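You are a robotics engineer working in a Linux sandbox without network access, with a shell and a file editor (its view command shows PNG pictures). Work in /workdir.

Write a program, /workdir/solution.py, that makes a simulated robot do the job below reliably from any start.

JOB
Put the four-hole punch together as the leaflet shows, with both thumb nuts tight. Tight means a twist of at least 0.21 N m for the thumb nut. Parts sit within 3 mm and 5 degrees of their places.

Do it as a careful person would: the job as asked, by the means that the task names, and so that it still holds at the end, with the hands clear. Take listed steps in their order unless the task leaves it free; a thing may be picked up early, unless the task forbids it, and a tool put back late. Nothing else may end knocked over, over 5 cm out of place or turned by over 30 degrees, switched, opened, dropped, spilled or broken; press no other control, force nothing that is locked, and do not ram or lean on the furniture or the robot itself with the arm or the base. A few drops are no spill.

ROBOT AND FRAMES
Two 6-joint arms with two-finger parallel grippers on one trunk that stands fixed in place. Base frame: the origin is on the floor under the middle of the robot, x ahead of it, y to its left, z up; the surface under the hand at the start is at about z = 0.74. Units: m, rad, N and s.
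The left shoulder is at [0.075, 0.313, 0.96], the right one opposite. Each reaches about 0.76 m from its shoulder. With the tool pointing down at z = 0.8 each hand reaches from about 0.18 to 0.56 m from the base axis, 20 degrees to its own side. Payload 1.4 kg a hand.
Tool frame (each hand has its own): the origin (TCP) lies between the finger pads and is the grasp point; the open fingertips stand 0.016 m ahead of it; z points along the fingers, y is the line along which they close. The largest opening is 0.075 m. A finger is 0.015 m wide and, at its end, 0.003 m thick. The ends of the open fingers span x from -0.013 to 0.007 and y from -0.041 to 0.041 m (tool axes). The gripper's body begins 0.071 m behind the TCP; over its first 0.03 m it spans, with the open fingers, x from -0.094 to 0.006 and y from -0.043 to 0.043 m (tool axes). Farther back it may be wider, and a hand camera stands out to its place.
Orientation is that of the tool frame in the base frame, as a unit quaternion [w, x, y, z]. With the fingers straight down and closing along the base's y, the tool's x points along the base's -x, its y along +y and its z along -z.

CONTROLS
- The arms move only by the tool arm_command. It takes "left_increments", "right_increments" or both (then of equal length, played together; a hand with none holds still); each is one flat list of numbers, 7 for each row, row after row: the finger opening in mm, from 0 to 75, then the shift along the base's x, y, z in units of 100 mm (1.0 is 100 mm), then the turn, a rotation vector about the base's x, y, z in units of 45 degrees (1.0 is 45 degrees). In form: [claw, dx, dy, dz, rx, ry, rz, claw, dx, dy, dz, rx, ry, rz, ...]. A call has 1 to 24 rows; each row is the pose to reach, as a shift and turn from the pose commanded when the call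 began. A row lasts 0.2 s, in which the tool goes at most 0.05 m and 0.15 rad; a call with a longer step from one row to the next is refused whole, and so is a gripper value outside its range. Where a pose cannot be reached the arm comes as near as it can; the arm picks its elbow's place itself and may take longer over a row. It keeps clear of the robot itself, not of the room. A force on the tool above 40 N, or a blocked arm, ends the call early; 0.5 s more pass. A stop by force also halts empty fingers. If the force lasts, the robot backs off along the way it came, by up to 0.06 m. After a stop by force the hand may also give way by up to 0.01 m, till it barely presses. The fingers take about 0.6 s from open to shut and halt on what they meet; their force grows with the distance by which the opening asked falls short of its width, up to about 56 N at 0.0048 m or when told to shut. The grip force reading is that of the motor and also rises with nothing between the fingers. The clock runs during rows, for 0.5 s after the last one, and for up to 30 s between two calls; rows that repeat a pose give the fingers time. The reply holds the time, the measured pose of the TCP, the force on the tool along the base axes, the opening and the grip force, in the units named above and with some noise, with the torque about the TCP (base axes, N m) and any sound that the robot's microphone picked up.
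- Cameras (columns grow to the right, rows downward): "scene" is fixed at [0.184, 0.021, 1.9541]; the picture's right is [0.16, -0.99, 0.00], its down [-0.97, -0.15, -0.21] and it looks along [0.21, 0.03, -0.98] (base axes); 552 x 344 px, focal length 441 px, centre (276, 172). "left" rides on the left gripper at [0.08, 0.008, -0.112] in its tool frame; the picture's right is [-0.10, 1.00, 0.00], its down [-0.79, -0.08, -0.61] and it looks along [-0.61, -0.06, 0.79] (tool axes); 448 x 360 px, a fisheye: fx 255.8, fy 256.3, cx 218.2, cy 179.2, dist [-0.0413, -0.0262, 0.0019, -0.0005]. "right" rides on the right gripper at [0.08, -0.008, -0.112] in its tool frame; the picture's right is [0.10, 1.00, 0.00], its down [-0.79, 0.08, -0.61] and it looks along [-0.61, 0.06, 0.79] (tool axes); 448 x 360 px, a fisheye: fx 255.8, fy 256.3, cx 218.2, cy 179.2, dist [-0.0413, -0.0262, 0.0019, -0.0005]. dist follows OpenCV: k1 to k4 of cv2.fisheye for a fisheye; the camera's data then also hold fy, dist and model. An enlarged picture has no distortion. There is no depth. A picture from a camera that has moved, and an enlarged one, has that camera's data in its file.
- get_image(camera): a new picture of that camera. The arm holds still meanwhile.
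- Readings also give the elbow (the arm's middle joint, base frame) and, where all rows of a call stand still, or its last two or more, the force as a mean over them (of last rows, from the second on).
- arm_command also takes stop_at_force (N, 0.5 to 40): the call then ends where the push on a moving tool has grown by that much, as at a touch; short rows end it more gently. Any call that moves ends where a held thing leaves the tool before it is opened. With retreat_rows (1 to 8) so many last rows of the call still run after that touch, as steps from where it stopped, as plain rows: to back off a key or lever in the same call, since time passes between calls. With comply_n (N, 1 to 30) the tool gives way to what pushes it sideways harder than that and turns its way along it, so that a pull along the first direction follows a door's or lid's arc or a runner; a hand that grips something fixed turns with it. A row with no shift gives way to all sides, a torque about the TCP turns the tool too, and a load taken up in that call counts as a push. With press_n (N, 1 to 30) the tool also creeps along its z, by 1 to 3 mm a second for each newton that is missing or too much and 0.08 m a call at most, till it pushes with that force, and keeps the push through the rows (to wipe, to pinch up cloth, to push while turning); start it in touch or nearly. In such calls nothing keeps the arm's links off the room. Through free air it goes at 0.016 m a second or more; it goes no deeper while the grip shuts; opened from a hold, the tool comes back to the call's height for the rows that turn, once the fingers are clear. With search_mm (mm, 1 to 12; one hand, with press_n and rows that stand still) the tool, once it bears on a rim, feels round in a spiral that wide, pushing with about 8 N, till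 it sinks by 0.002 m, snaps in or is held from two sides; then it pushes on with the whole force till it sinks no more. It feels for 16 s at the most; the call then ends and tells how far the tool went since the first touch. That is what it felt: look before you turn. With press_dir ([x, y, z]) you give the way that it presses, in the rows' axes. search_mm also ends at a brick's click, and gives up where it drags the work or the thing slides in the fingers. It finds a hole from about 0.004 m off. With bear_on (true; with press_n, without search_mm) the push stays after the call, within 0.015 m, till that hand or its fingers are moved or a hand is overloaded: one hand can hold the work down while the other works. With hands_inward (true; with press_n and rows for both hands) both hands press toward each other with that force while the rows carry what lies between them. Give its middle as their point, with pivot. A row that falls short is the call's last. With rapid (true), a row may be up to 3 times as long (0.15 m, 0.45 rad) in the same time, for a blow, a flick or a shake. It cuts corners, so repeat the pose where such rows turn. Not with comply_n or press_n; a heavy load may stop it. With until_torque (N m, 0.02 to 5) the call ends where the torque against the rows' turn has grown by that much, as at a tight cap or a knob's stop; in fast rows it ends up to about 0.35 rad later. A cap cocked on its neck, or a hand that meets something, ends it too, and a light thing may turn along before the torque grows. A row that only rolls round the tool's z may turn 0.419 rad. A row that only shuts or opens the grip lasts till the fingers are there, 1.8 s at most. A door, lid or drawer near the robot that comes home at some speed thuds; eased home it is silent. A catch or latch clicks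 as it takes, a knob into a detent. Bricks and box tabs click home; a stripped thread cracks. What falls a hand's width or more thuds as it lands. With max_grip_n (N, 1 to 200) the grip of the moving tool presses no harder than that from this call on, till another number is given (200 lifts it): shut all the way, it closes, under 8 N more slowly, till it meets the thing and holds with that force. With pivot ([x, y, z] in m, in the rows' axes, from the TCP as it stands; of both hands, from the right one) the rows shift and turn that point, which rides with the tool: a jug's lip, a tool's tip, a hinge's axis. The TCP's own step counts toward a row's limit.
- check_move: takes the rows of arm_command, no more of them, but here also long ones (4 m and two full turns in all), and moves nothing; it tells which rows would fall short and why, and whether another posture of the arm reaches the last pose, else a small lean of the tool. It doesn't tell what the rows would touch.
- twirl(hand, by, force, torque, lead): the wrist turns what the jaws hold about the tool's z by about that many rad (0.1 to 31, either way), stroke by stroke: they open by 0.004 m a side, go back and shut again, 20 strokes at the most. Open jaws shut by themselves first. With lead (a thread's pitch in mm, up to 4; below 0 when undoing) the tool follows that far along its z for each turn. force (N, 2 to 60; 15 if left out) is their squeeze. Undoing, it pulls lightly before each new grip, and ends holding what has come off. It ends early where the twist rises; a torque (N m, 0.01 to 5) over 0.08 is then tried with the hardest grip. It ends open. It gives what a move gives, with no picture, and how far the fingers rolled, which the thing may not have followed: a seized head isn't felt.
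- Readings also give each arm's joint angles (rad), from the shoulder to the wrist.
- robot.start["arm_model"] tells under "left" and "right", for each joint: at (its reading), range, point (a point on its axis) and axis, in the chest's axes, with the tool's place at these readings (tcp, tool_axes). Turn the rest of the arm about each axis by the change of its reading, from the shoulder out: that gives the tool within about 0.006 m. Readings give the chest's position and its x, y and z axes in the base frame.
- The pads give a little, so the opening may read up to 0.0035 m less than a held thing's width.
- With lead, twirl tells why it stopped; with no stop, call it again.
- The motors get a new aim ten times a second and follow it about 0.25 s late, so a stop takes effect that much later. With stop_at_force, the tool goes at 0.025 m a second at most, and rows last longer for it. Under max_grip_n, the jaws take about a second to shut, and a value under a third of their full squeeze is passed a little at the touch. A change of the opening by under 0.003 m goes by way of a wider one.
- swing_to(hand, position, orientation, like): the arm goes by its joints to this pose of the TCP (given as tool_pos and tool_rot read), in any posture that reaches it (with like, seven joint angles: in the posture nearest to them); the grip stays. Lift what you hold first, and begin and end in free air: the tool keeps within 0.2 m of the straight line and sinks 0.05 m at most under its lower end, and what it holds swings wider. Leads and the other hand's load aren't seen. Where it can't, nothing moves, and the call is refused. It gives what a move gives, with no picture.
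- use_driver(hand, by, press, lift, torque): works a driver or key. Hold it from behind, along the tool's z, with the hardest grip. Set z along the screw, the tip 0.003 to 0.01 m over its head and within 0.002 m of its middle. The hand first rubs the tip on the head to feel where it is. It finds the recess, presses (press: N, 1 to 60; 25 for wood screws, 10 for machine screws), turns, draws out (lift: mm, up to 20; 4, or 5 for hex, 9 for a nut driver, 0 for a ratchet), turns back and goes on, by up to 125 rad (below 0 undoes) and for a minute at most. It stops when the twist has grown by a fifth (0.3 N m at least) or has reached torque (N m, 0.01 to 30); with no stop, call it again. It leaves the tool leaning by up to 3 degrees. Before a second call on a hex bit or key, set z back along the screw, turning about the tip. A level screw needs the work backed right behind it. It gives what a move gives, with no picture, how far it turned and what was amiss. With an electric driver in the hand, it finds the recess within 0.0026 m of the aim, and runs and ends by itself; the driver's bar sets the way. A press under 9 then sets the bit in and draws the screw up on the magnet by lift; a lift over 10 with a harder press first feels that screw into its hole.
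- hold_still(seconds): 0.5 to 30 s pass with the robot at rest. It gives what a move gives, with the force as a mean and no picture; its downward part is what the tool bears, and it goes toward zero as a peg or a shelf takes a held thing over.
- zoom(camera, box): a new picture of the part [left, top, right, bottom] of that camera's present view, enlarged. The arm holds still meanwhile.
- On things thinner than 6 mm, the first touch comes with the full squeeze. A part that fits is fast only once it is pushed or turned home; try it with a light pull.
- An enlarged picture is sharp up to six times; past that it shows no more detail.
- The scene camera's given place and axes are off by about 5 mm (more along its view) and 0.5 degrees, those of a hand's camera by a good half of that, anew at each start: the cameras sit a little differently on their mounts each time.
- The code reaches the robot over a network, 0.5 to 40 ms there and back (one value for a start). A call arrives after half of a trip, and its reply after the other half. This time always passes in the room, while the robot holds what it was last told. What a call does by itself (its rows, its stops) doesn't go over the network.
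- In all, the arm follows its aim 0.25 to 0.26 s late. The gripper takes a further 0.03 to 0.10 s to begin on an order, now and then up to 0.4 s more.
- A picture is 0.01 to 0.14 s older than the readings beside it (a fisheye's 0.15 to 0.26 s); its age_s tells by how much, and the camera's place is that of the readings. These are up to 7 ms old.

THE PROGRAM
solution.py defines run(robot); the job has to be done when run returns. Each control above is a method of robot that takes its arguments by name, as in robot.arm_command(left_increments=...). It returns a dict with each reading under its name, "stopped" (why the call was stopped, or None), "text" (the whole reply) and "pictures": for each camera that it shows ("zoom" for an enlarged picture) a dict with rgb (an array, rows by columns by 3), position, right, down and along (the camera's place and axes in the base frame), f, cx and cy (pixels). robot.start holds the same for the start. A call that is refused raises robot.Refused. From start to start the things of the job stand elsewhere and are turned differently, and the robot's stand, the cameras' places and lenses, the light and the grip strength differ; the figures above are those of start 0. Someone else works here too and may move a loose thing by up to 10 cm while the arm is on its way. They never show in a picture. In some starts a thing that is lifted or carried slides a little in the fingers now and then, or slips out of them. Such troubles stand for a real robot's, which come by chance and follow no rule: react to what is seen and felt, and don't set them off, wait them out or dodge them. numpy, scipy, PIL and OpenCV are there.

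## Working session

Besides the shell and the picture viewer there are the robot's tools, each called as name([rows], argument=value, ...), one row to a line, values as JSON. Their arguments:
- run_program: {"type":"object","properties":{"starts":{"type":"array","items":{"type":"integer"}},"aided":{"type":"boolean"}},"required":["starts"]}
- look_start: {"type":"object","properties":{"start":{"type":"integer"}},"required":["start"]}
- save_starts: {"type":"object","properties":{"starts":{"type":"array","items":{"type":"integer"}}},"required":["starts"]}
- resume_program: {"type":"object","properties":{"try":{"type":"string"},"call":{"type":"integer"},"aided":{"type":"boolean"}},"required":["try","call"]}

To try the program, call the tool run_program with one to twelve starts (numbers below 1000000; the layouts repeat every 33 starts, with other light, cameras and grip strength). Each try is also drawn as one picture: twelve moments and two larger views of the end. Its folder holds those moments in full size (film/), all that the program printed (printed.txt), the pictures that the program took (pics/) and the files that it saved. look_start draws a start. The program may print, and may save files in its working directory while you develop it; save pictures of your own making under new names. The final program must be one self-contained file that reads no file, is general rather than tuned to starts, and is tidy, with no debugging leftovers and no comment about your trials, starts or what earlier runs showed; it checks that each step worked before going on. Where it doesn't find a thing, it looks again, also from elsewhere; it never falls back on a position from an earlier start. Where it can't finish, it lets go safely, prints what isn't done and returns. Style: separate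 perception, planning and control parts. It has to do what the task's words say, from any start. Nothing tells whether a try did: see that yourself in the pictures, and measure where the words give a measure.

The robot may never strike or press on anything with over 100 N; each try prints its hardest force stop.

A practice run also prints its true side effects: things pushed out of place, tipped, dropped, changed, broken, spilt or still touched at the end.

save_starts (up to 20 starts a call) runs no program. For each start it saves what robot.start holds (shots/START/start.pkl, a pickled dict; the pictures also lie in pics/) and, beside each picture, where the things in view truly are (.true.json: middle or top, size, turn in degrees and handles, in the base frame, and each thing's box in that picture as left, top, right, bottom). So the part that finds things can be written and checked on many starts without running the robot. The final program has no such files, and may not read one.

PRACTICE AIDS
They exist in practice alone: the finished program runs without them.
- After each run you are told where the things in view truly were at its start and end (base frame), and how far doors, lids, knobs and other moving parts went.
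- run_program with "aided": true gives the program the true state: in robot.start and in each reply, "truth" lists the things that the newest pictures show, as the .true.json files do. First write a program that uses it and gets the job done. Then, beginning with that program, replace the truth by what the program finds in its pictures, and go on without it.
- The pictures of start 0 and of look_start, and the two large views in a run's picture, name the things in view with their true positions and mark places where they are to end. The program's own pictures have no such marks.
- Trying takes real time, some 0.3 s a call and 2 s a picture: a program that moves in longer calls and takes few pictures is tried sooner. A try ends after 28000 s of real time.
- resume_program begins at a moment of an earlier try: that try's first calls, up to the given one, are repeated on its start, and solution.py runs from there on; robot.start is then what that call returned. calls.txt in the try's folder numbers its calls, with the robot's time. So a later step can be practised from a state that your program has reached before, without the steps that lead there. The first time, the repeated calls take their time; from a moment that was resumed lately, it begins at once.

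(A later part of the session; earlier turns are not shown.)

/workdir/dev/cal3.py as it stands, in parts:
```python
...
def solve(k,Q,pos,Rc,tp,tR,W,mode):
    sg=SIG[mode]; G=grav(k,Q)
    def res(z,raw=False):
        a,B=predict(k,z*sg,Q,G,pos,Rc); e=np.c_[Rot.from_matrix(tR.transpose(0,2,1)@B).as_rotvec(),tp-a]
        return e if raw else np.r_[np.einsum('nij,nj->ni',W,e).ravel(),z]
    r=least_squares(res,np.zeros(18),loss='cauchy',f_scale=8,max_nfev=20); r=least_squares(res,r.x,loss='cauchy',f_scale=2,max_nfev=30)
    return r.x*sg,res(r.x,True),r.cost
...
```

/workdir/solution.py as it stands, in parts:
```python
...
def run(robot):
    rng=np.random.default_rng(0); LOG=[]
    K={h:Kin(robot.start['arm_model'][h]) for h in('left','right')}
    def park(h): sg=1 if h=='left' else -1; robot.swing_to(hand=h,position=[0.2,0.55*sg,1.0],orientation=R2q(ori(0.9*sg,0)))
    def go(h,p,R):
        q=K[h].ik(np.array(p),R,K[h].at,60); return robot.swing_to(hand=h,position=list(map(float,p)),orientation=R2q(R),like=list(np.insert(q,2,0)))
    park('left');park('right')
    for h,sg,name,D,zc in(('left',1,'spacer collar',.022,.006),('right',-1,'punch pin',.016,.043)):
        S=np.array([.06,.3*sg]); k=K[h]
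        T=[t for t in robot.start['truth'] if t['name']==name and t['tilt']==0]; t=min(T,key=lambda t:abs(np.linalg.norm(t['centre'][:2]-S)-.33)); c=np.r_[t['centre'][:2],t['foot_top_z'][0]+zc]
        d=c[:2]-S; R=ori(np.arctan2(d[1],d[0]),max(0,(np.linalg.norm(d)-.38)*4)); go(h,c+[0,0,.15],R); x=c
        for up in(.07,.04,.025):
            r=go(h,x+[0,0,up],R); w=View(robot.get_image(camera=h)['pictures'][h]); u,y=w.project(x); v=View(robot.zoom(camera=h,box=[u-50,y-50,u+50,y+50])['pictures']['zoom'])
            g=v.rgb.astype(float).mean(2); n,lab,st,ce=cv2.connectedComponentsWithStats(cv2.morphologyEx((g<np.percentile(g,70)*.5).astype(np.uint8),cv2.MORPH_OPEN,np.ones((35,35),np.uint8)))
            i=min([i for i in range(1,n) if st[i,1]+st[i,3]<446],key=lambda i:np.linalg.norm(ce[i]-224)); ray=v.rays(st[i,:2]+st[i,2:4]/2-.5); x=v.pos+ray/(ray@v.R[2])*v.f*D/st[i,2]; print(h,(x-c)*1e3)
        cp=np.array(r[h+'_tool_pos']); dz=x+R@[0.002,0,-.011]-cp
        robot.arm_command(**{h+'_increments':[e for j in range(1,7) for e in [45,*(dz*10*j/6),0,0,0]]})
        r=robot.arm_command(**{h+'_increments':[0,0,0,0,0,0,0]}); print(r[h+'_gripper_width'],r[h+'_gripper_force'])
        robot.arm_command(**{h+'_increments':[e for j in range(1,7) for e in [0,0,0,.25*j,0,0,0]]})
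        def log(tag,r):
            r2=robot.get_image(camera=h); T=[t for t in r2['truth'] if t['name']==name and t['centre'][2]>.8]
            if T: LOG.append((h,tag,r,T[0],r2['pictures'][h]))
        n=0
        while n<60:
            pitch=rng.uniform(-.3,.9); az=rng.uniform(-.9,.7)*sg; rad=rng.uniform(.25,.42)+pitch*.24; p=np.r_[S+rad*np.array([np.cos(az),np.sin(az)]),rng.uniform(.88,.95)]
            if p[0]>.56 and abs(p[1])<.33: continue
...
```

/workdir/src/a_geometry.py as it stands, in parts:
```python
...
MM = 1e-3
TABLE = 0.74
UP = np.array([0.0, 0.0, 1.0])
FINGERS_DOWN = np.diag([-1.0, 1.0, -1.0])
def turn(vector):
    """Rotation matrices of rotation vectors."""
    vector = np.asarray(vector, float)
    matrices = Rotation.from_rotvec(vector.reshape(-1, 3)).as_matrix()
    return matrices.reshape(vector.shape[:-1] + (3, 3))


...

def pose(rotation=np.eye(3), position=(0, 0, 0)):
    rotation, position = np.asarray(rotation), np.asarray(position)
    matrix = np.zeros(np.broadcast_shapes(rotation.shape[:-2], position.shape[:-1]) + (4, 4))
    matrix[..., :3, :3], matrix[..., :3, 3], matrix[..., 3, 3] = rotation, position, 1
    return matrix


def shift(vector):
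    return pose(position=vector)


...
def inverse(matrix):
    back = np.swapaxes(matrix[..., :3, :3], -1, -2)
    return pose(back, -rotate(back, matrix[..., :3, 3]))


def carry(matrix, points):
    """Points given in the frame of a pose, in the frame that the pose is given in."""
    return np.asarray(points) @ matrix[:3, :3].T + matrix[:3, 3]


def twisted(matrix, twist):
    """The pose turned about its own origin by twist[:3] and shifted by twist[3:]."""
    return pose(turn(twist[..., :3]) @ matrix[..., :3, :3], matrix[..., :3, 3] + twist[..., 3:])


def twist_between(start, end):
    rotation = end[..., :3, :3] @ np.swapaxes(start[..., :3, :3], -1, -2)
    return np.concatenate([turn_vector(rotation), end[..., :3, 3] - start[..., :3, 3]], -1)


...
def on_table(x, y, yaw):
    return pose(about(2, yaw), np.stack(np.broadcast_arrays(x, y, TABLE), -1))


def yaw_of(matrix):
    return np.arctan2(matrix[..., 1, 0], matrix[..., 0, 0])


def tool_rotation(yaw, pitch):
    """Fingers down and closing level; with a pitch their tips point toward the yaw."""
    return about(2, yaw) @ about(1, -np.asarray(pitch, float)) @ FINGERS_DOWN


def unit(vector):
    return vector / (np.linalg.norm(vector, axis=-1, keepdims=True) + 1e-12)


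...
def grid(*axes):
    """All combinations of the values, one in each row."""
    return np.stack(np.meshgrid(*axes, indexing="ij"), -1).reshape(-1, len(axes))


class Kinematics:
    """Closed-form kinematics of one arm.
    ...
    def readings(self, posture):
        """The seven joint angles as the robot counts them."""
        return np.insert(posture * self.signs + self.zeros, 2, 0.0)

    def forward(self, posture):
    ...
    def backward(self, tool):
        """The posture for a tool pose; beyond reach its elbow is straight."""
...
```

```bash
cd /workdir; cat > src/b_shapes.py <<'E'
from a_geometry import *  #DBG


class Shape:
    """A solid made of boxes and upright cylinders, with the rims of its holes.

    Boxes are (x0, x1, y0, y1, z0, z1), cylinders (x, y, z0, z1, radius) and
    rims (x, y, z, radius), all in millimetres.
    """

    def __init__(self, boxes=(), cylinders=(), rims=()):
        self.boxes = np.reshape(boxes, (-1, 3, 2)) * MM
        self.cylinders = np.reshape(cylinders, (-1, 5)) * MM
        self.rims = np.reshape(rims, (-1, 4)) * MM

    def plus(self, other, place):
        """This shape with another one, shifted to a place, joined to it."""
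        x, y, z = place
        return Shape(np.vstack([self.boxes, other.boxes + np.reshape(place, (3, 1))]) / MM,
                     np.vstack([self.cylinders, other.cylinders + [x, y, z, z, 0]]) / MM,
                     np.vstack([self.rims, other.rims + [x, y, z, 0]]) / MM)

    @staticmethod
    def _line(start, end, spacing):
        length = np.linalg.norm(np.subtract(end, start))
        count = max(2, int(length / spacing))
        points = start + np.outer((np.arange(count) + 0.5) / count, np.subtract(end, start))
        return points, np.tile(np.subtract(end, start) / count, (count, 1))

    @staticmethod
    def _circle(x, y, z, radius):
        count = int(np.clip(radius / MM * 5, 20, 48))
        angle = np.arange(count) * 2 * np.pi / count
        spoke = radius * np.c_[np.cos(angle), np.sin(angle), 0 * angle]
        return [x, y, z] + spoke, np.cross(UP, spoke) * 2 * np.pi / count

    @cached_property
    def _fixed_edges(self):
        edges = [self._circle(*rim) for rim in self.rims]
        for x, y, bottom, top, radius in self.cylinders:
            edges += [self._circle(x, y, bottom, radius), self._circle(x, y, top, radius)]
        for box in self.boxes:
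            for a, b in itertools.combinations(grid(*box), 2):
                if np.count_nonzero(a != b) == 1:
                    edges.append(self._line(a, b, 4 * MM if a[0] != b[0] else 2 * MM))
        return edges

    def edges(self, eye):
        """Points on the edges seen from the eye, and the step along the edge at each."""
        edges = list(self._fixed_edges)
        for x, y, bottom, top, radius in self.cylinders:
            bearing = np.arctan2(eye[1] - y, eye[0] - x)
            spread = np.arccos(min(1, radius / np.hypot(eye[0] - x, eye[1] - y)))
            for angle in (bearing - spread, bearing + spread):
                side = np.array([x + radius * np.cos(angle), y + radius * np.sin(angle), 0])
                edges.append(self._line(side + bottom * UP, side + top * UP, 1.5 * MM))
        points, steps = (np.vstack(part) for part in zip(*edges))
        seen = ~self.hides(points, eye)
        return points[seen], steps[seen]

    def hides(self, points, eye, margin=-0.15 * MM):
        """Which points lie behind the solid, grown by the margin, as seen from the eye."""
        ray = eye - points
        ray = np.where(np.abs(ray) < 1e-9, 1e-9, ray)
        hidden = np.zeros(len(points), bool)
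        for box in self.boxes:
            a, b = (box[:, 0] - margin - points) / ray, (box[:, 1] + margin - points) / ray
            enter, leave = np.minimum(a, b).max(1), np.maximum(a, b).min(1)
            hidden |= (leave > np.maximum(enter, 0)) & (enter < 1)
        square = ray[:, 0] ** 2 + ray[:, 1] ** 2
        for x, y, bottom, top, radius in self.cylinders:
            dx, dy = points[:, 0] - x, points[:, 1] - y
            middle = -(dx * ray[:, 0] + dy * ray[:, 1]) / square
            reach = middle ** 2 - (dx ** 2 + dy ** 2 - (radius + margin) ** 2) / square
            half = np.sqrt(np.maximum(reach, 0))
            a, b = (bottom - margin - points[:, 2]) / ray[:, 2], (top + margin - points[:, 2]) / ray[:, 2]
            enter = np.maximum(middle - half, np.minimum(a, b))
            leave = np.minimum(middle + half, np.maximum(a, b))
            hidden |= (reach > 0) & (leave > np.maximum(enter, 0)) & (enter < 1)
        return hidden

    @cached_property
    def pieces(self):
        """The corner points of each convex piece."""
        return [grid(*box) for box in self.boxes] + [
            np.vstack([self._circle(x, y, z, radius)[0] for z in (bottom, top)])
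            for x, y, bottom, top, radius in self.cylinders]

    @cached_property
    def corners(self):
        return np.vstack(self.pieces)


class Wireframe(Shape):
    """Straight edges that nothing hides, each given by its two ends."""

    def __init__(self, lines):
        super().__init__()
        self._fixed_edges = [self._line(start, end, 0.5 * MM) for start, end in lines]


# The frame of a bar lies under the middle of its row of holes, with x along the row.
HOLES = (-120, -40, 40, 120)
STUDS = (-158, 158)
BASE = Shape([(-180, 180, -58, 32, 0, 16)], [(x, 0, 16, 65, 3.95) for x in STUDS],
             [(x, 0, 16, 5.3) for x in HOLES])
BED = Shape([(-172, 172, -36, 22, 0, 10), (-140, 140, 14.3, 22, 10, 18.5)], (),
            [(x, 0, 10, 9.85) for x in HOLES] + [(x, 0, 10, 4.8) for x in STUDS])
GUIDE = Shape([(-172, 172, -13, 13, 0, 16)], (),
              [(x, 0, 16, 9) for x in HOLES] + [(x, 0, 13, 3.3) for x in HOLES]
              + [(x, 0, 16, 4.8) for x in STUDS])
HANDLE = Shape([(-138, 138, -15, 15, 0, 22)])

# The frame of a small part lies in the middle of its lower face, with z along its axis.
DIE = Shape((), [(0, 0, 0, 7, 5), (0, 0, 7, 17, 9)], [(0, 0, 17, 3.15)])
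COLLAR = Shape((), [(0, 0, 0, 12, 11)], [(0, 0, 0, 4.6), (0, 0, 12, 4.6)])
NUT = Shape((), [(0, 0, 0, 4, 8), (0, 0, 4, 13, 14)], [(0, 0, 0, 4), (0, 0, 13, 4)])
SPRING = Shape((), [(0, 0, 0, 26, 7.5)])
PIN = Shape((), [(0, 0, 0, 37, 3), (0, 0, 37, 49, 8)])


class Gripper:
    """The hand's shape in the tool frame."""

    # Sections of a finger from its tip back: z, x of the far edge, x of the near edge, thickness.
    SECTIONS = np.array([(16, -7, 6, 2.8), (0, -19, 6.5, 5.5), (-10, -28, 7, 7.5), (-25, -45, 7, 14),
                         (-40, -70, 7, 21), (-50, -96, 7, 25), (-62, -96, 7, 26)]) * MM
    BODY = Shape([(-96, 7, -46, 46, -85, -60), (-92, -60, -16, 16, -115, -85), (-15, 85, -5, 5, -128, -117)],
                 [(-44, 0, -190, -85, 31)])
    CAMERA = grid([-14 * MM, 14 * MM], [-14 * MM, 14 * MM], [-28 * MM, 0])

    @classmethod
    def finger_pieces(cls, opening):
        pieces = []
        for side in (-1, 1):
            rings = [grid([far, near], side * (opening / 2 + np.array([0, thickness])), [z])
                     for z, far, near, thickness in cls.SECTIONS]
            pieces += [np.vstack(pair) for pair in zip(rings, rings[1:])]
        return pieces

    @staticmethod
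    def finger_outline(opening):
        """The edges of both fingers that stand out against the table in the hand's camera."""
        corners = np.array([(-45, 0, -35), (-6.5, 0, 16), (5.5, 0, 16), (5.5, 2.5, 16), (6, 7, -10),
                            (6.5, 15, -29)]) * MM
        lines = []
        for side in (-1, 1):
            chain = (corners + [0, opening / 2, 0]) * [1, side, 1]
            lines += zip(chain, chain[1:])
        return Wireframe(lines)
E
cat > src/c_vision.py <<'E'
from b_shapes import *  #DBG


# =============================================================================
# Perception: pictures, colours and edges
# =============================================================================

class View:
    """An enlarged picture, with the pose of its camera and a mask of what the hand hides."""

    DIRECTIONS = 8

    def __init__(self, picture, camera, hand=()):
        self.rgb = np.asarray(picture["rgb"])
        self.focal = float(picture["f"])
        self.centre = np.array([picture["cx"], picture["cy"]]) - 0.5
        self.camera = camera
        self.hand = hand
        self._edge_maps = {}

    @property
    def eye(self):
        return self.camera[:3, 3]

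    def local(self, points):
        return (np.asarray(points) - self.eye) @ self.camera[:3, :3]

    def project(self, points):
        local = self.local(points)
        return self.centre + self.focal * local[..., :2] / np.maximum(local[..., 2:], 5 * MM)

    def rays(self, pixels):
        slopes = (np.asarray(pixels, float) - self.centre) / self.focal
        return unit(np.concatenate([slopes, np.ones_like(slopes[..., :1])], -1) @ self.camera[:3, :3].T)

    def ground(self, pixels, height):
        """Where the pixels' rays meet the level plane at that height."""
        rays = self.rays(pixels)
        return self.eye + rays * ((height - self.eye[2]) / np.minimum(rays[..., 2:], -1e-3))

    def pixel_size(self, point):
        return max(self.local(point)[2], 0.02) / self.focal

    def silhouette(self, pieces, margin=0):
        """A mask of convex pieces, grown (or shrunk) by the margin in pixels."""
        mask = np.zeros(self.rgb.shape[:2], np.uint8)
        for corners in pieces:
            if self.local(corners)[:, 2].max() > 5 * MM:
                hull = cv2.convexHull(np.round(self.project(corners) * 8).astype(np.int32))
                cv2.fillConvexPoly(mask, hull, 1, shift=3)
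        size = 2 * int(round(abs(margin))) + 1
        return (cv2.dilate if margin > 0 else cv2.erode)(mask, np.ones((size, size), np.uint8)) > 0

    @cached_property
    def masked(self):
        return self.silhouette(self.hand, 2 + 0.006 * self.focal)

    def shows(self, pixels):
        """Which pixels lie inside the picture and not on the hand."""
        height, width = self.rgb.shape[:2]
        inside = (pixels > 2).all(-1) & (pixels < [width - 3, height - 3]).all(-1)
        return inside & ~self.at(self.masked, pixels)

    def at(self, image, pixels):
        """The values of a picture-sized array at the nearest pixels."""
        columns = np.clip(pixels[..., 0] + 0.5, 0, image.shape[1] - 1).astype(int)
        rows = np.clip(pixels[..., 1] + 0.5, 0, image.shape[0] - 1).astype(int)
        return image[rows, columns]

    @cached_property
    def smooth(self):
        return cv2.GaussianBlur(np.sqrt(self.rgb.astype(np.float32) / 255), (0, 0), 0.8)

    @cached_property
    def _gradient(self):
        """The strength of the edge at each pixel, and twice its direction as a unit vector."""
        gx = cv2.Sobel(self.smooth, cv2.CV_32F, 1, 0, scale=1 / 8)
        gy = cv2.Sobel(self.smooth, cv2.CV_32F, 0, 1, scale=1 / 8)
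        add = np.ones((1, 3), np.float32)
        cosine, sine = cv2.transform(gx * gx - gy * gy, add), cv2.transform(2 * gx * gy, add)
        square = cv2.magnitude(cosine, sine) + 1e-12
        return np.sqrt(square), cosine / square, sine / square

    @cached_property
    def faint(self):
        """The strength of an edge that just stands out from the grain."""
        return max(0.008, 2.5 * float(np.median(self._gradient[0][::4, ::4])))

    def edge_maps(self, scale):
        """For each direction, a map (shrunk by the scale) of how near such an edge lies."""
        if scale not in self._edge_maps:
            strength, cosine, sine = self._gradient
            clear = strength ** 2 / (strength ** 2 + (2 * self.faint) ** 2)
            maps = []
            for angle in np.arange(self.DIRECTIONS) * 2 * np.pi / self.DIRECTIONS:
                agree = np.maximum(cosine * float(np.cos(angle)) + sine * float(np.sin(angle)), 0)
                pooled = cv2.dilate(clear * agree ** 3, np.ones((scale, scale), np.uint8),
                                    anchor=(0, 0))[::scale, ::scale]
                maps.append(cv2.GaussianBlur(pooled, (3, 3), 0.7))
            self._edge_maps[scale] = np.array(maps)
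        return self._edge_maps[scale]

    def nearest_edges(self, pixels, normals, reach):
        """The offset along each normal to the most likely edge, and that edge's strength."""
        steps = np.arange(-np.ceil(reach) - 2, np.ceil(reach) + 3)
        lines = (pixels[:, None] + normals[:, None] * steps[:, None]).astype(np.float32)
        profile = cv2.remap(self.smooth, lines[..., 0], lines[..., 1], cv2.INTER_LINEAR,
                            borderMode=cv2.BORDER_REPLICATE)
        slope = np.sqrt(np.square(profile[:, 2:] - profile[:, :-2]).sum(2)) / 2
        before, here, after = slope[:, :-2], slope[:, 1:-1], slope[:, 2:]
        merit = np.sqrt(here) * np.exp(-0.5 * (steps[2:-2] / reach) ** 2) * (here >= before) * (here >= after)
        index = np.arange(len(pixels)), merit.argmax(1)
        before, here, after = before[index], here[index], after[index]
        offsets = steps[2:-2][index[1]] + 0.5 * (before - after) / np.minimum(before - 2 * here + after, -1e-9)
        _, cosine, sine = self._gradient
        found = pixels + normals * offsets[:, None]
        agree = (self.at(cosine, found) * (normals[:, 0] ** 2 - normals[:, 1] ** 2)
                 + self.at(sine, found) * 2 * normals[:, 0] * normals[:, 1])
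        return offsets, here * (merit[index] > 0) * (agree > 0.5)


@dataclass
class Trace:
    """The points of a shape's edges that one view can show."""

    view: View
    points: np.ndarray
    pixels: np.ndarray
    normals: np.ndarray
    lengths: np.ndarray

    @classmethod
    def of(cls, view, shape, place, others=()):
        points, steps = shape.edges(carry(inverse(place), view.eye))
        points, steps = carry(place, points), steps @ place[:3, :3].T
        keep = view.shows(view.project(points)) & (view.local(points)[:, 2] > 0.02)
        points, steps = points[keep], steps[keep]
        for other, other_place in others:
            back = inverse(other_place)
            keep = ~other.hides(carry(back, points), carry(back, view.eye), 0.8 * MM)
            points, steps = points[keep], steps[keep]
        along = view.project(points + steps / 2) - view.project(points - steps / 2)
        return cls(view, points, view.project(points), unit(along)[:, ::-1] * [-1, 1],
                   np.linalg.norm(along, axis=1))

    def gradient(self):
        """How far each point moves along its normal, in pixels, for a shift in space."""
        local = self.view.local(self.points)
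        slope = (self.normals * local[:, :2]).sum(1) / local[:, 2]
        return (np.c_[self.normals, -slope] * self.view.focal / local[:, 2:]) @ self.view.camera[:3, :3].T


@dataclass
class Fit:
    """A pose found from edges, how well they fix it, and the share of them that was there."""

    place: np.ndarray
    information: np.ndarray
    share: float
    length: float


def edge_scores(views, shape, place, twists, step, others=()):
    """How well the pictures' edges agree with the shape at each of many nearby poses."""
    total, weight = np.zeros(len(twists)), 1e-9
    moves = twisted(place, twists) @ inverse(place)
    for view in views:
        trace = Trace.of(view, shape, place, others)
        if not len(trace.points):
            continue
        pick = slice(None, None, 1 + len(trace.points) // 400)
        scale = int(np.clip(np.ceil(step / view.pixel_size(trace.points.mean(0))), 2, 12))
        maps = view.edge_maps(scale)
        angles = np.arctan2(trace.normals[pick, 1], trace.normals[pick, 0])
        bins = np.round(angles / np.pi * view.DIRECTIONS).astype(int) % view.DIRECTIONS
        pixels = view.project(trace.points[pick] @ moves[:, :3, :3].transpose(0, 2, 1) + moves[:, None, :3, 3])
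        cells = np.clip((pixels + 0.5) / scale, 0, np.array(maps.shape[:0:-1]) - 1).astype(int)
        total += maps[bins, cells[..., 1], cells[..., 0]] @ trace.lengths[pick] * pick.step
        weight += trace.lengths[pick].sum() * pick.step
    return total / weight


def refine(views, shape, place, spread, reach, others=(), expected=None):
    """Fit a shape's pose to the edges that lie within reach of it.

    The spread holds the standard deviations, in turn and shift, of the pose around the expected one.
    """
    expected = place if expected is None else expected
    prior = np.diag(1 / np.asarray(spread, float) ** 2)
    fit = Fit(place, np.zeros((6, 6)), 0.0, 0.0)
    for part in (1, 0.6, 0.35, 0.2, 0):
        rows = []
        for view in views:
            trace = Trace.of(view, shape, fit.place, others)
            if len(trace.points):
                size = view.pixel_size(trace.points.mean(0))
                span = max(2.0, part * reach / size)
                offsets, strengths = view.nearest_edges(trace.pixels, trace.normals, span)
                gradient = trace.gradient()
                trust = np.clip(strengths / view.faint - 0.7, 0, 2) / 2
                rows.append(np.c_[np.cross(trace.points - fit.place[:3, 3], gradient), gradient, offsets,
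                                  trust, trace.lengths, np.full(len(trust), span), np.full(len(trust), size)])
        if not rows:
            break
        rows = np.vstack(rows)
        jacobian, (offsets, trust, lengths, spans, sizes) = rows[:, :6], rows[:, 6:].T
        pull = prior @ twist_between(fit.place, expected)
        twist = np.zeros(6)
        for softness in (1.0, 0.5, 0.3, 0.25, 0.25):
            errors = offsets - jacobian @ twist
            weights = trust * lengths / 8 / (1 + (errors / np.maximum(0.7, softness * spans)) ** 2)
            information = jacobian.T @ (jacobian * weights[:, None])
            twist = np.linalg.solve(information + prior, jacobian.T @ (weights * offsets) + pull)
        found = (trust > 0.15) & (np.abs(errors) < np.maximum(1.2, 0.35 * MM / sizes))
        fit = Fit(twisted(fit.place, twist), information, lengths @ found / lengths.sum(), lengths @ sizes)
    return fit


def locate(views, shape, place, spread, reach, others=(), swing=0.0):
    """Find a shape that lies, level, within reach of a pose and turned by no more than the swing."""
    while reach > 2.5 * MM:
        step = reach / 7
        shifts = np.arange(-7, 8) * step
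        count = int(np.ceil(swing * np.abs(shape.corners[:, :2]).max() / (1.5 * step))) if swing else 0
        twists = grid([0], [0], np.linspace(-swing, swing, 2 * count + 1), shifts, shifts, [0])
        scores = edge_scores(views, shape, place, twists, step, others)
        scores *= 1 - 0.03 * np.sum(twists[:, 3:] ** 2, 1) / reach ** 2
        place = twisted(place, twists[scores.argmax()])
        reach, swing = 1.3 * step, swing / max(count, 1)
    return refine(views, shape, place, spread, max(reach, 2 * MM), others)


class Colours:
    """How much each pixel looks like each material, judged against the table's own colour."""

    def __init__(self, view, table):
        tone = np.log((cv2.GaussianBlur(view.rgb, (0, 0), 0.7).astype(np.float32) + 6) / np.float32(table + 6))
        self.warm = tone[..., 0] - tone[..., 2]
        self.red = tone[..., 0] - tone[..., 1]
        self.light = cv2.transform(tone, np.full((1, 3), 1 / 3, np.float32))

    def mask(self, material):
        warm, red, light = self.warm, self.red, self.light
        if material == "blue":
            return (warm < -0.45) & (red < -0.2) & (light < -0.3)
        if material == "yellow":
            return (warm > 0.6) & (red < 0.3 * warm)
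        if material == "red":
            return red > 0.55
        if material == "wood":
            return (warm > 0.3) & (red > 0.15) & (red > 0.3 * warm) & (red < 0.5)
        if material == "steel":
            return (warm < -0.15) & (red > -0.2) & (light > -0.9)
        if material == "black":
            return (light < -0.85) & (np.abs(warm + 0.2) < 0.35) & (red > -0.22) & (red < 0.25)
        return (np.abs(warm) < 0.13) & (np.abs(red) < 0.09) & (light > -0.6)


def table_colour(views):
    """The colour of the table: the commonest light one over its middle."""
    spots = grid(np.linspace(0.28, 0.66, 40), np.linspace(-0.55, 0.55, 100), [TABLE])
    colours = []
    for view in views:
        pixels = view.project(spots)
        colours.append(view.at(view.rgb, pixels[view.shows(pixels)]).astype(float))
    colours = np.vstack(colours)
    brightness = colours.sum(1)
    return np.median(colours[brightness >= np.percentile(brightness, 50)], 0)
E
cat > src/d_calib.py <<'E'
from c_vision import *  #DBG


# =============================================================================
# Perception: where the hands truly are
# =============================================================================

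class ArmModel:
    """Maps the tool pose that an arm reads to the true one, and back.

    The errors are six joint offsets, the sag of the three pitch joints with reach,
    a shift of the whole arm, and a small twist of the tool.
    """

    SPREAD = np.r_[0.008, 0.012, 0.012, 0.07, 0.035, 0.045, [0.02] * 3, [0.03] * 3, [0.006] * 3, [0.0015] * 3]

    def __init__(self, kinematics, mount):
        self.kinematics = kinematics
        self.mount = mount
        self.errors = np.zeros(len(self.SPREAD))

    def _offsets(self, posture, errors):
        pitch = posture[..., 1:4].sum(-1) + self.kinematics.bend
        wrist = 0.15 * np.sin(pitch)
        elbow = wrist + self.kinematics.fore * np.sin(posture[..., 1] + posture[..., 2])
        shoulder = elbow + self.kinematics.upper * np.sin(posture[..., 1])
        levers = np.stack([0 * wrist, shoulder - 0.45, elbow - 0.3, wrist - 0.04, 0 * wrist, 0 * wrist], -1)
        return errors[..., :6] + levers * errors[..., 5:11]

    @staticmethod
    def _tool_twist(errors):
        return pose(turn(errors[..., 12:15]), errors[..., 15:18])

    def from_posture(self, posture, errors=None):
        errors = self.errors if errors is None else errors
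        tool = self.kinematics.forward(posture + self._offsets(posture, errors))
        return shift(errors[..., 9:12]) @ tool @ self._tool_twist(errors)

    def true(self, read):
        return self.from_posture(self.kinematics.backward(read))

    def posture(self, true):
        """The posture to command for a true tool pose."""
        bent = self.kinematics.backward(shift(-self.errors[9:12]) @ true @ inverse(self._tool_twist(self.errors)))
        posture = bent - self._offsets(bent - self.errors[:6], self.errors)
        posture[..., 2] = np.where(bent[..., 2] > 0, posture[..., 2], -1.0)
        return posture

    def read(self, true):
        return self.kinematics.forward(self.posture(true))


@dataclass
class Sighting:
    """The pose of a bar in a hand's camera, with the weights of its six errors."""

    model: ArmModel
    posture: np.ndarray
    thing: object
    seen: np.ndarray
    weights: np.ndarray

    @classmethod
    def of(cls, model, posture, thing, camera, fit):
        lever = np.cross(np.eye(3), fit.place[:3, 3] - camera[:3, 3])
        spread = np.block([[np.eye(3), np.zeros((3, 3))], [lever.T, np.eye(3)]]) * np.repeat([0.003, 0.0008], 3)
        information = np.linalg.solve(np.eye(6) + fit.information @ spread @ spread.T, fit.information)
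        values, vectors = np.linalg.eigh((information + information.T) / 2)
        weights = (vectors * np.sqrt(np.maximum(values, 0))).T @ np.kron(np.eye(2), camera[:3, :3])
        return cls(model, posture, thing, inverse(camera) @ fit.place, weights)


def calibrate(models, sightings):
    """Adjust the arms' errors and the bars' places until they agree with all sightings.

    Returns how far off each sighting remains, in standard deviations.
    """
    things = list({id(s.thing): s.thing for s in sightings}.values())
    size = len(ArmModel.SPREAD)
    scale = np.r_[np.tile(ArmModel.SPREAD, len(models)), np.tile([0.2, 0.2, 1.0], len(things))]
    values = np.r_[np.concatenate([model.errors for model in models]),
                   np.concatenate([[*thing.place[:2, 3], yaw_of(thing.place)] for thing in things])]
    centre = np.r_[np.zeros(size * len(models)), values[size * len(models):]]
    which = np.array([[thing is s.thing for thing in things].index(True) for s in sightings])
    postures, seen, weights = (np.array([getattr(s, key) for s in sightings])
                               for key in ("posture", "seen", "weights"))

    def misfits(batch):
        cameras = np.zeros((len(batch), len(sightings), 4, 4))
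        priors = [(batch - centre) / scale]
        for index, model in enumerate(models):
            errors = batch[:, index * size:(index + 1) * size]
            own = np.array([s.model is model for s in sightings])
            if own.any():
                cameras[:, own] = model.from_posture(postures[own], errors[:, None]) @ model.mount
            # In the middle of its range an arm's position reads nearly true.
            middle = pose(FINGERS_DOWN, [0.42, 0.6 * model.kinematics.shoulder[1], 0.85])
            tool = model.from_posture(model.kinematics.backward(middle), errors)
            priors.append((tool[:, :3, 3] - middle[:3, 3]) / (7 * MM))
        places = batch[:, size * len(models):].reshape(len(batch), -1, 3)[:, which]
        twists = twist_between(seen, inverse(cameras) @ on_table(*np.moveaxis(places, -1, 0)))
        return (weights @ twists[..., None])[..., 0], np.hstack(priors)

    nudges = 1e-5 * np.vstack([np.zeros(len(scale)), np.diag(scale)])
    for tolerance in (100, 10, 4, 3):
        errors, priors = misfits(values + nudges)
        off = np.linalg.norm(errors[0], axis=1)
        rows = np.hstack([(errors / np.hypot(1, off / tolerance)[:, None]).reshape(len(nudges), -1), priors])
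        jacobian = (rows[1:] - rows[0]).T / 1e-5
        values = values - scale * np.linalg.solve(jacobian.T @ jacobian, jacobian.T @ rows[0])
    for index, model in enumerate(models):
        model.errors = values[index * size:(index + 1) * size]
    for thing, place in zip(things, values[size * len(models):].reshape(-1, 3)):
        thing.place = on_table(*place)
    return off
E
cat > src/g_arm.py <<'E'
from d_calib import *  #DBG


# =============================================================================
# Control: one arm
# =============================================================================

OPEN = 75 * MM


def picture_pose(picture):
    """The pose of a picture's camera as the robot gives it."""
    left, _, right = np.linalg.svd(np.array([picture["right"], picture["down"], picture["along"]], float).T)
    return pose(left @ right, picture["position"])


@dataclass
class Shot:
    """Enlarged pictures taken by a hand's camera in one posture."""

    model: ArmModel
    posture: np.ndarray
    opening: float
    pictures: list

    @property
    def tool(self):
        return self.model.from_posture(self.posture)

    def views(self):
        """The pictures, placed by the arm's model as it now stands."""
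        tool = self.tool
        hand = [carry(tool, piece) for piece in Gripper.finger_pieces(self.opening) + Gripper.BODY.pieces[:1]]
        return [View(picture, tool @ self.model.mount, hand) for picture in self.pictures]


class Arm:
    """Moves one arm by true poses, and takes pictures with its camera."""

    ROW_SHIFT, ROW_TURN, ROWS = 45 * MM, 0.13, 24
    DITHER = np.array([0.6, 0.7, -0.8, 1.0, 0.8, 0.8])

    def __init__(self, robot, side):
        self.robot, self.side = robot, side
        self.reply = robot.start
        self.lens = robot.start["pictures"][side]
        self.kinematics = Kinematics(robot.start["arm_model"][side], robot.start["chest position"])
        self.model = ArmModel(self.kinematics, inverse(self.read) @ picture_pose(self.lens))
        self.aim = self.read
        self.grip = OPEN

    def reading(self, name):
        return self.reply[f"{self.side}_{name}"]

    @property
    def read(self):
        rotation = Rotation.from_quat(self.reading("tool_rot"), scalar_first=True)
        return pose(rotation.as_matrix(), self.reading("tool_pos"))

    @property
    def tool(self):
        return self.model.true(self.read)

    @property
    def goal(self):
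        """The true pose that the arm was last sent to."""
        return self.model.true(self.aim)

    @property
    def opening(self):
        return self.reading("gripper_width")

    # -- moving ---------------------------------------------------------------

    def play(self, aims, grip=None, **options):
        """Run rows through poses given as the arm reads them; False if the arm was stopped."""
        self.grip = self.grip if grip is None else grip
        for first in range(0, len(aims), self.ROWS):
            chunk = np.asarray(aims[first:first + self.ROWS])
            twists = twist_between(self.aim, chunk)
            rows = np.c_[np.full(len(chunk), self.grip / MM), twists[:, 3:] * 10, twists[:, :3] * 4 / np.pi]
            self.reply = self.robot.arm_command(**{f"{self.side}_increments": rows.ravel().tolist()}, **options)
            if self.reply["stopped"]:
                log('stopped', self.side, self.reply["stopped"])  #DBG
                self.aim = self.read
                return False
            self.aim = chunk[-1]
        return True

    def swing(self, goal):
        """Go by the joints to a true pose; this also tells the robot afresh where the aim is."""
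        posture = self.model.posture(goal)
        self.aim = self.kinematics.forward(posture)
        quaternion = Rotation.from_matrix(self.aim[:3, :3]).as_quat(scalar_first=True)
        self.reply = self.robot.swing_to(hand=self.side, position=self.aim[:3, 3].tolist(),
                                         orientation=quaternion.tolist(),
                                         like=self.kinematics.readings(posture).tolist())

    def paced(self, path, speed):
        """Rows along a dense path of read poses that start and end gently."""
        path = np.concatenate([self.aim[None], path])
        twists = twist_between(path[:-1], path[1:])
        step = min(self.ROW_SHIFT, 0.2 * speed)
        cost = np.maximum(np.linalg.norm(twists[:, 3:], axis=1) / step,
                          np.linalg.norm(twists[:, :3], axis=1) / self.ROW_TURN)
        way = np.r_[0, np.cumsum(cost + 1e-9)]
        pace = np.ones(int(np.ceil(way[-1])) + 1)
        pace[[0, -1]] = 0.5
        marks = np.cumsum(pace) / pace.sum() * way[-1]
        index = np.clip(np.searchsorted(way, marks) - 1, 0, len(twists) - 1)
        part = (marks - way[index]) / (way[index + 1] - way[index])
        return twisted(path[index], twists[index] * part[:, None])

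    def dither(self, goal):
        """Rows that rock every joint ever less about its aim, so that friction leaves it there."""
        sizes = 0.015 * np.repeat((-1.0) ** np.arange(8) * np.linspace(1, 0.25, 8), 2)
        return self.kinematics.forward(self.model.posture(goal) + np.r_[sizes, 0][:, None] * self.DITHER)

    def follow(self, path, speed=0.15, grip=None, settle=False, **options):
        """Move along a dense path of true poses."""
        rows = self.paced(self.model.read(path), speed)
        if settle:
            rows = np.concatenate([rows, self.dither(path[-1])])
        return self.play(rows, grip, **options)

    def glide(self, goal, speed=0.08, grip=None, settle=False, **options):
        """Move straight to a true pose."""
        start = self.goal
        path = twisted(start, np.linspace(0, 1, 21)[1:, None] * twist_between(start, goal))
        return self.follow(path, speed, grip, settle, **options)

    def set_grip(self, grip, **options):
        return self.play([self.aim], grip, **options)

    # -- looking --------------------------------------------------------------

    def zoom(self, box):
        return self.robot.zoom(camera=self.side, box=[float(edge) for edge in box])["pictures"]["zoom"]

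    def shoot(self, boxes):
        return Shot(self.model, self.kinematics.backward(self.read), self.opening, [self.zoom(b) for b in boxes])

    def box_around(self, point, width):
        """The square of the fisheye picture that takes in so wide a field around a point."""
        x, y, z = carry(inverse(self.tool @ self.model.mount), point)
        angle = min(np.arctan2(np.hypot(x, y), z), 1.2)
        bent = angle * np.polyval(np.r_[self.lens["dist"][::-1], 1], angle ** 2)
        middle = np.array([self.lens["cx"], self.lens["cy"]]) + self.lens["f"] * bent * unit(np.array([x, y]))
        size = np.array(np.shape(self.lens["rgb"])[1::-1])
        half = np.clip(self.lens["f"] * np.arctan2(width / 2, np.linalg.norm([x, y, z])), 38, 140)
        middle = np.clip(middle, half, size - half)
        return np.r_[middle - half, middle + half]

    def look(self, point, width):
        return self.shoot([self.box_around(point, width)]).views()
E
cat > build.py <<'E'
import glob,re,sys
dbg='final' not in sys.argv
files=[a for a in sys.argv[1:] if a.endswith('.py')]
src=sorted(glob.glob('/workdir/src/[a-y]_*.py'))+(files or ['/workdir/src/z_run.py'])
out=[]
for f in src:
    L=[l for l in open(f).read().rstrip('\n').split('\n') if not re.match(r'from [a-z]_\w+ import',l) and (dbg or not l.endswith('#DBG'))]
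    out.append('\n'.join(L).strip('\n'))
    if dbg and len(out)==1: out.append(open('/workdir/dev/dbg.py').read())
s='\n\n\n'.join(out)+'\n'
open('/workdir/solution.py','w').write(s); compile(s,'solution.py','exec'); print(len(s.split('\n')),'lines')
E
cat > dev/dbg.py <<'E'
import os, pickle, time
cv2.setNumThreads(1)
np.set_printoptions(precision=1, suppress=True, linewidth=200)
DBG = dict(n=0, robot=None, t=0.0, dir='.')
def log(*a):
    with open(DBG['dir'] + '/log.txt', 'a') as f: print('%5.0f %4.0f %4d' % (DBG['t'], time.process_time(), DBG.get('calls', 0)), *a, file=f)
def overlay(view, items=(), text=''):
    im = view.rgb.copy()
    edge = cv2.morphologyEx(view.masked.astype(np.uint8), cv2.MORPH_GRADIENT, np.ones((2, 2), np.uint8)) > 0
    im[edge] = (0, 160, 255)
    for k, (shape, place) in enumerate(items):
        others = [it for j, it in enumerate(items) if j != k]
        for u in Trace.of(view, shape, place, others).pixels:
            cv2.circle(im, (int(u[0] * 8), int(u[1] * 8)), 6, [(255, 0, 255), (0, 255, 0), (0, 255, 255)][k % 3], -1, shift=3)
    cv2.putText(im, text, (3, 14), 0, 0.45, (255, 0, 0), 1)
    return im
def show(tag, views, items=(), text=''):
    DBG['n'] += 1
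    os.makedirs(DBG['dir'] + '/dbg', exist_ok=True)
    ims = [overlay(v, items, text) for v in views]; h = max(i.shape[0] for i in ims)
    cv2.imwrite(DBG['dir'] + '/dbg/%04d_%s.jpg' % (DBG['n'], tag), np.hstack([np.pad(i, ((0, h - i.shape[0]), (0, 0), (0, 0))) for i in ims])[:, :, ::-1], [cv2.IMWRITE_JPEG_QUALITY, 85])
    return DBG['n']
def dump(name, obj):
    os.makedirs(DBG['dir'] + '/dbg', exist_ok=True)
    pickle.dump(obj, open(DBG['dir'] + '/dbg/' + name + '.pkl', 'wb'))
class Spy:
    def __init__(s, robot): s.r = robot; s.start = robot.start; s.Refused = robot.Refused; s.truth = robot.start.get('truth'); DBG['calls'] = 0
    def __getattr__(s, k):
        def f(**kw):
            DBG['calls'] += 1
            r = getattr(s.r, k)(**kw); DBG['t'] = r.get('time', DBG['t']); s.truth = r.get('truth', s.truth); s.last = r
            extra = [l for l in r.get('text', '').split('\n') if k not in ('zoom', 'get_image') and not l.startswith(('left', 'right', 'time', 'chest')) and l.strip()]
            if extra: log('  reply', k, extra)
            return r
        return f
E
cat > dev/lib.py <<'E'
import sys,glob,re,types
def load(upto='y'):
    src=[f for f in sorted(glob.glob('/workdir/src/[a-y]_*.py')) if f.split('/')[-1][0]<=upto]
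    m=types.ModuleType('sol'); sys.modules['sol']=m
    for i,f in enumerate(src):
        exec(compile(re.sub(r'(?m)^from [a-z]_\w+ import.*$','',open(f).read()),f,'exec'),m.__dict__)
        if i==0: exec(compile(open('/workdir/dev/dbg.py').read(),'dbg','exec'),m.__dict__)
    m.DBG['dir']='/tmp/w'; import os; os.makedirs('/tmp/w',exist_ok=True)
    return m
load()
E
mkdir -p exp; cat > exp/survey.py <<'E'
TILES=[(0,0,240,240),(208,0,448,240)]
def run(robot):
    robot=Spy(robot); arms=[Arm(robot,s) for s in('left','right')]; D=dict(start=robot.start,shots=[],fingers=[])
    def park(a): sg=np.sign(a.kinematics.shoulder[1]); a.swing(pose(tool_rotation(1.45*sg,0),[0.1,0.6*sg,1.0]))
    for a in arms: park(a)
    D['scene']=[robot.zoom(camera='scene',box=b)['pictures']['zoom'] for b in([0,0,290,344],[262,0,552,344])]
    for a in arms:
        sg=np.sign(a.kinematics.shoulder[1]); S=a.kinematics.shoulder
        for i,(az,r,z,yaw,pitch) in enumerate([(.8,.3,.93,0,-.1),(.75,.45,.91,-.2,.1),(.45,.56,.91,0,.4),(.3,.42,.9,.6,0),(.15,.27,.93,0,-.2),(0,.45,.92,-.5,.1),(-.05,.53,.91,.2,.45),(-.4,.42,.91,.4,0),(-.5,.27,.93,0,-.2),(-.5,.52,.92,-.5,.3),(-.95,.47,.9,.3,.1),(-1.0,.33,.93,0,-.15)]):
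            T=pose(tool_rotation(sg*(az+yaw),pitch),[S[0]+r*np.cos(az),S[1]+sg*r*np.sin(az),z]); q=a.model.posture(T)
            if q[2]<.5 or (q>a.kinematics.high-.03).any(): log('skip',i,q); continue
            a.swing(T); a.reply=robot.hold_still(seconds=.5); pics=[];tr=[]
            for b in TILES: pics.append(a.zoom(b)); tr.append(robot.truth)
            D['shots'].append((a.side,a.read,a.opening,pics,tr))
            if i==1:
                for w in(.06,.025):
                    a.set_grip(w); D['fingers'].append((a.side,a.read,a.opening,[a.zoom(a.box_around(carry(a.tool,[0,0,0]),.09 if w>.03 else .055))]))
                a.set_grip(OPEN)
        park(a)
    dump('survey',D)
E
python3 build.py exp/survey.py
```

```text
928 lines
```

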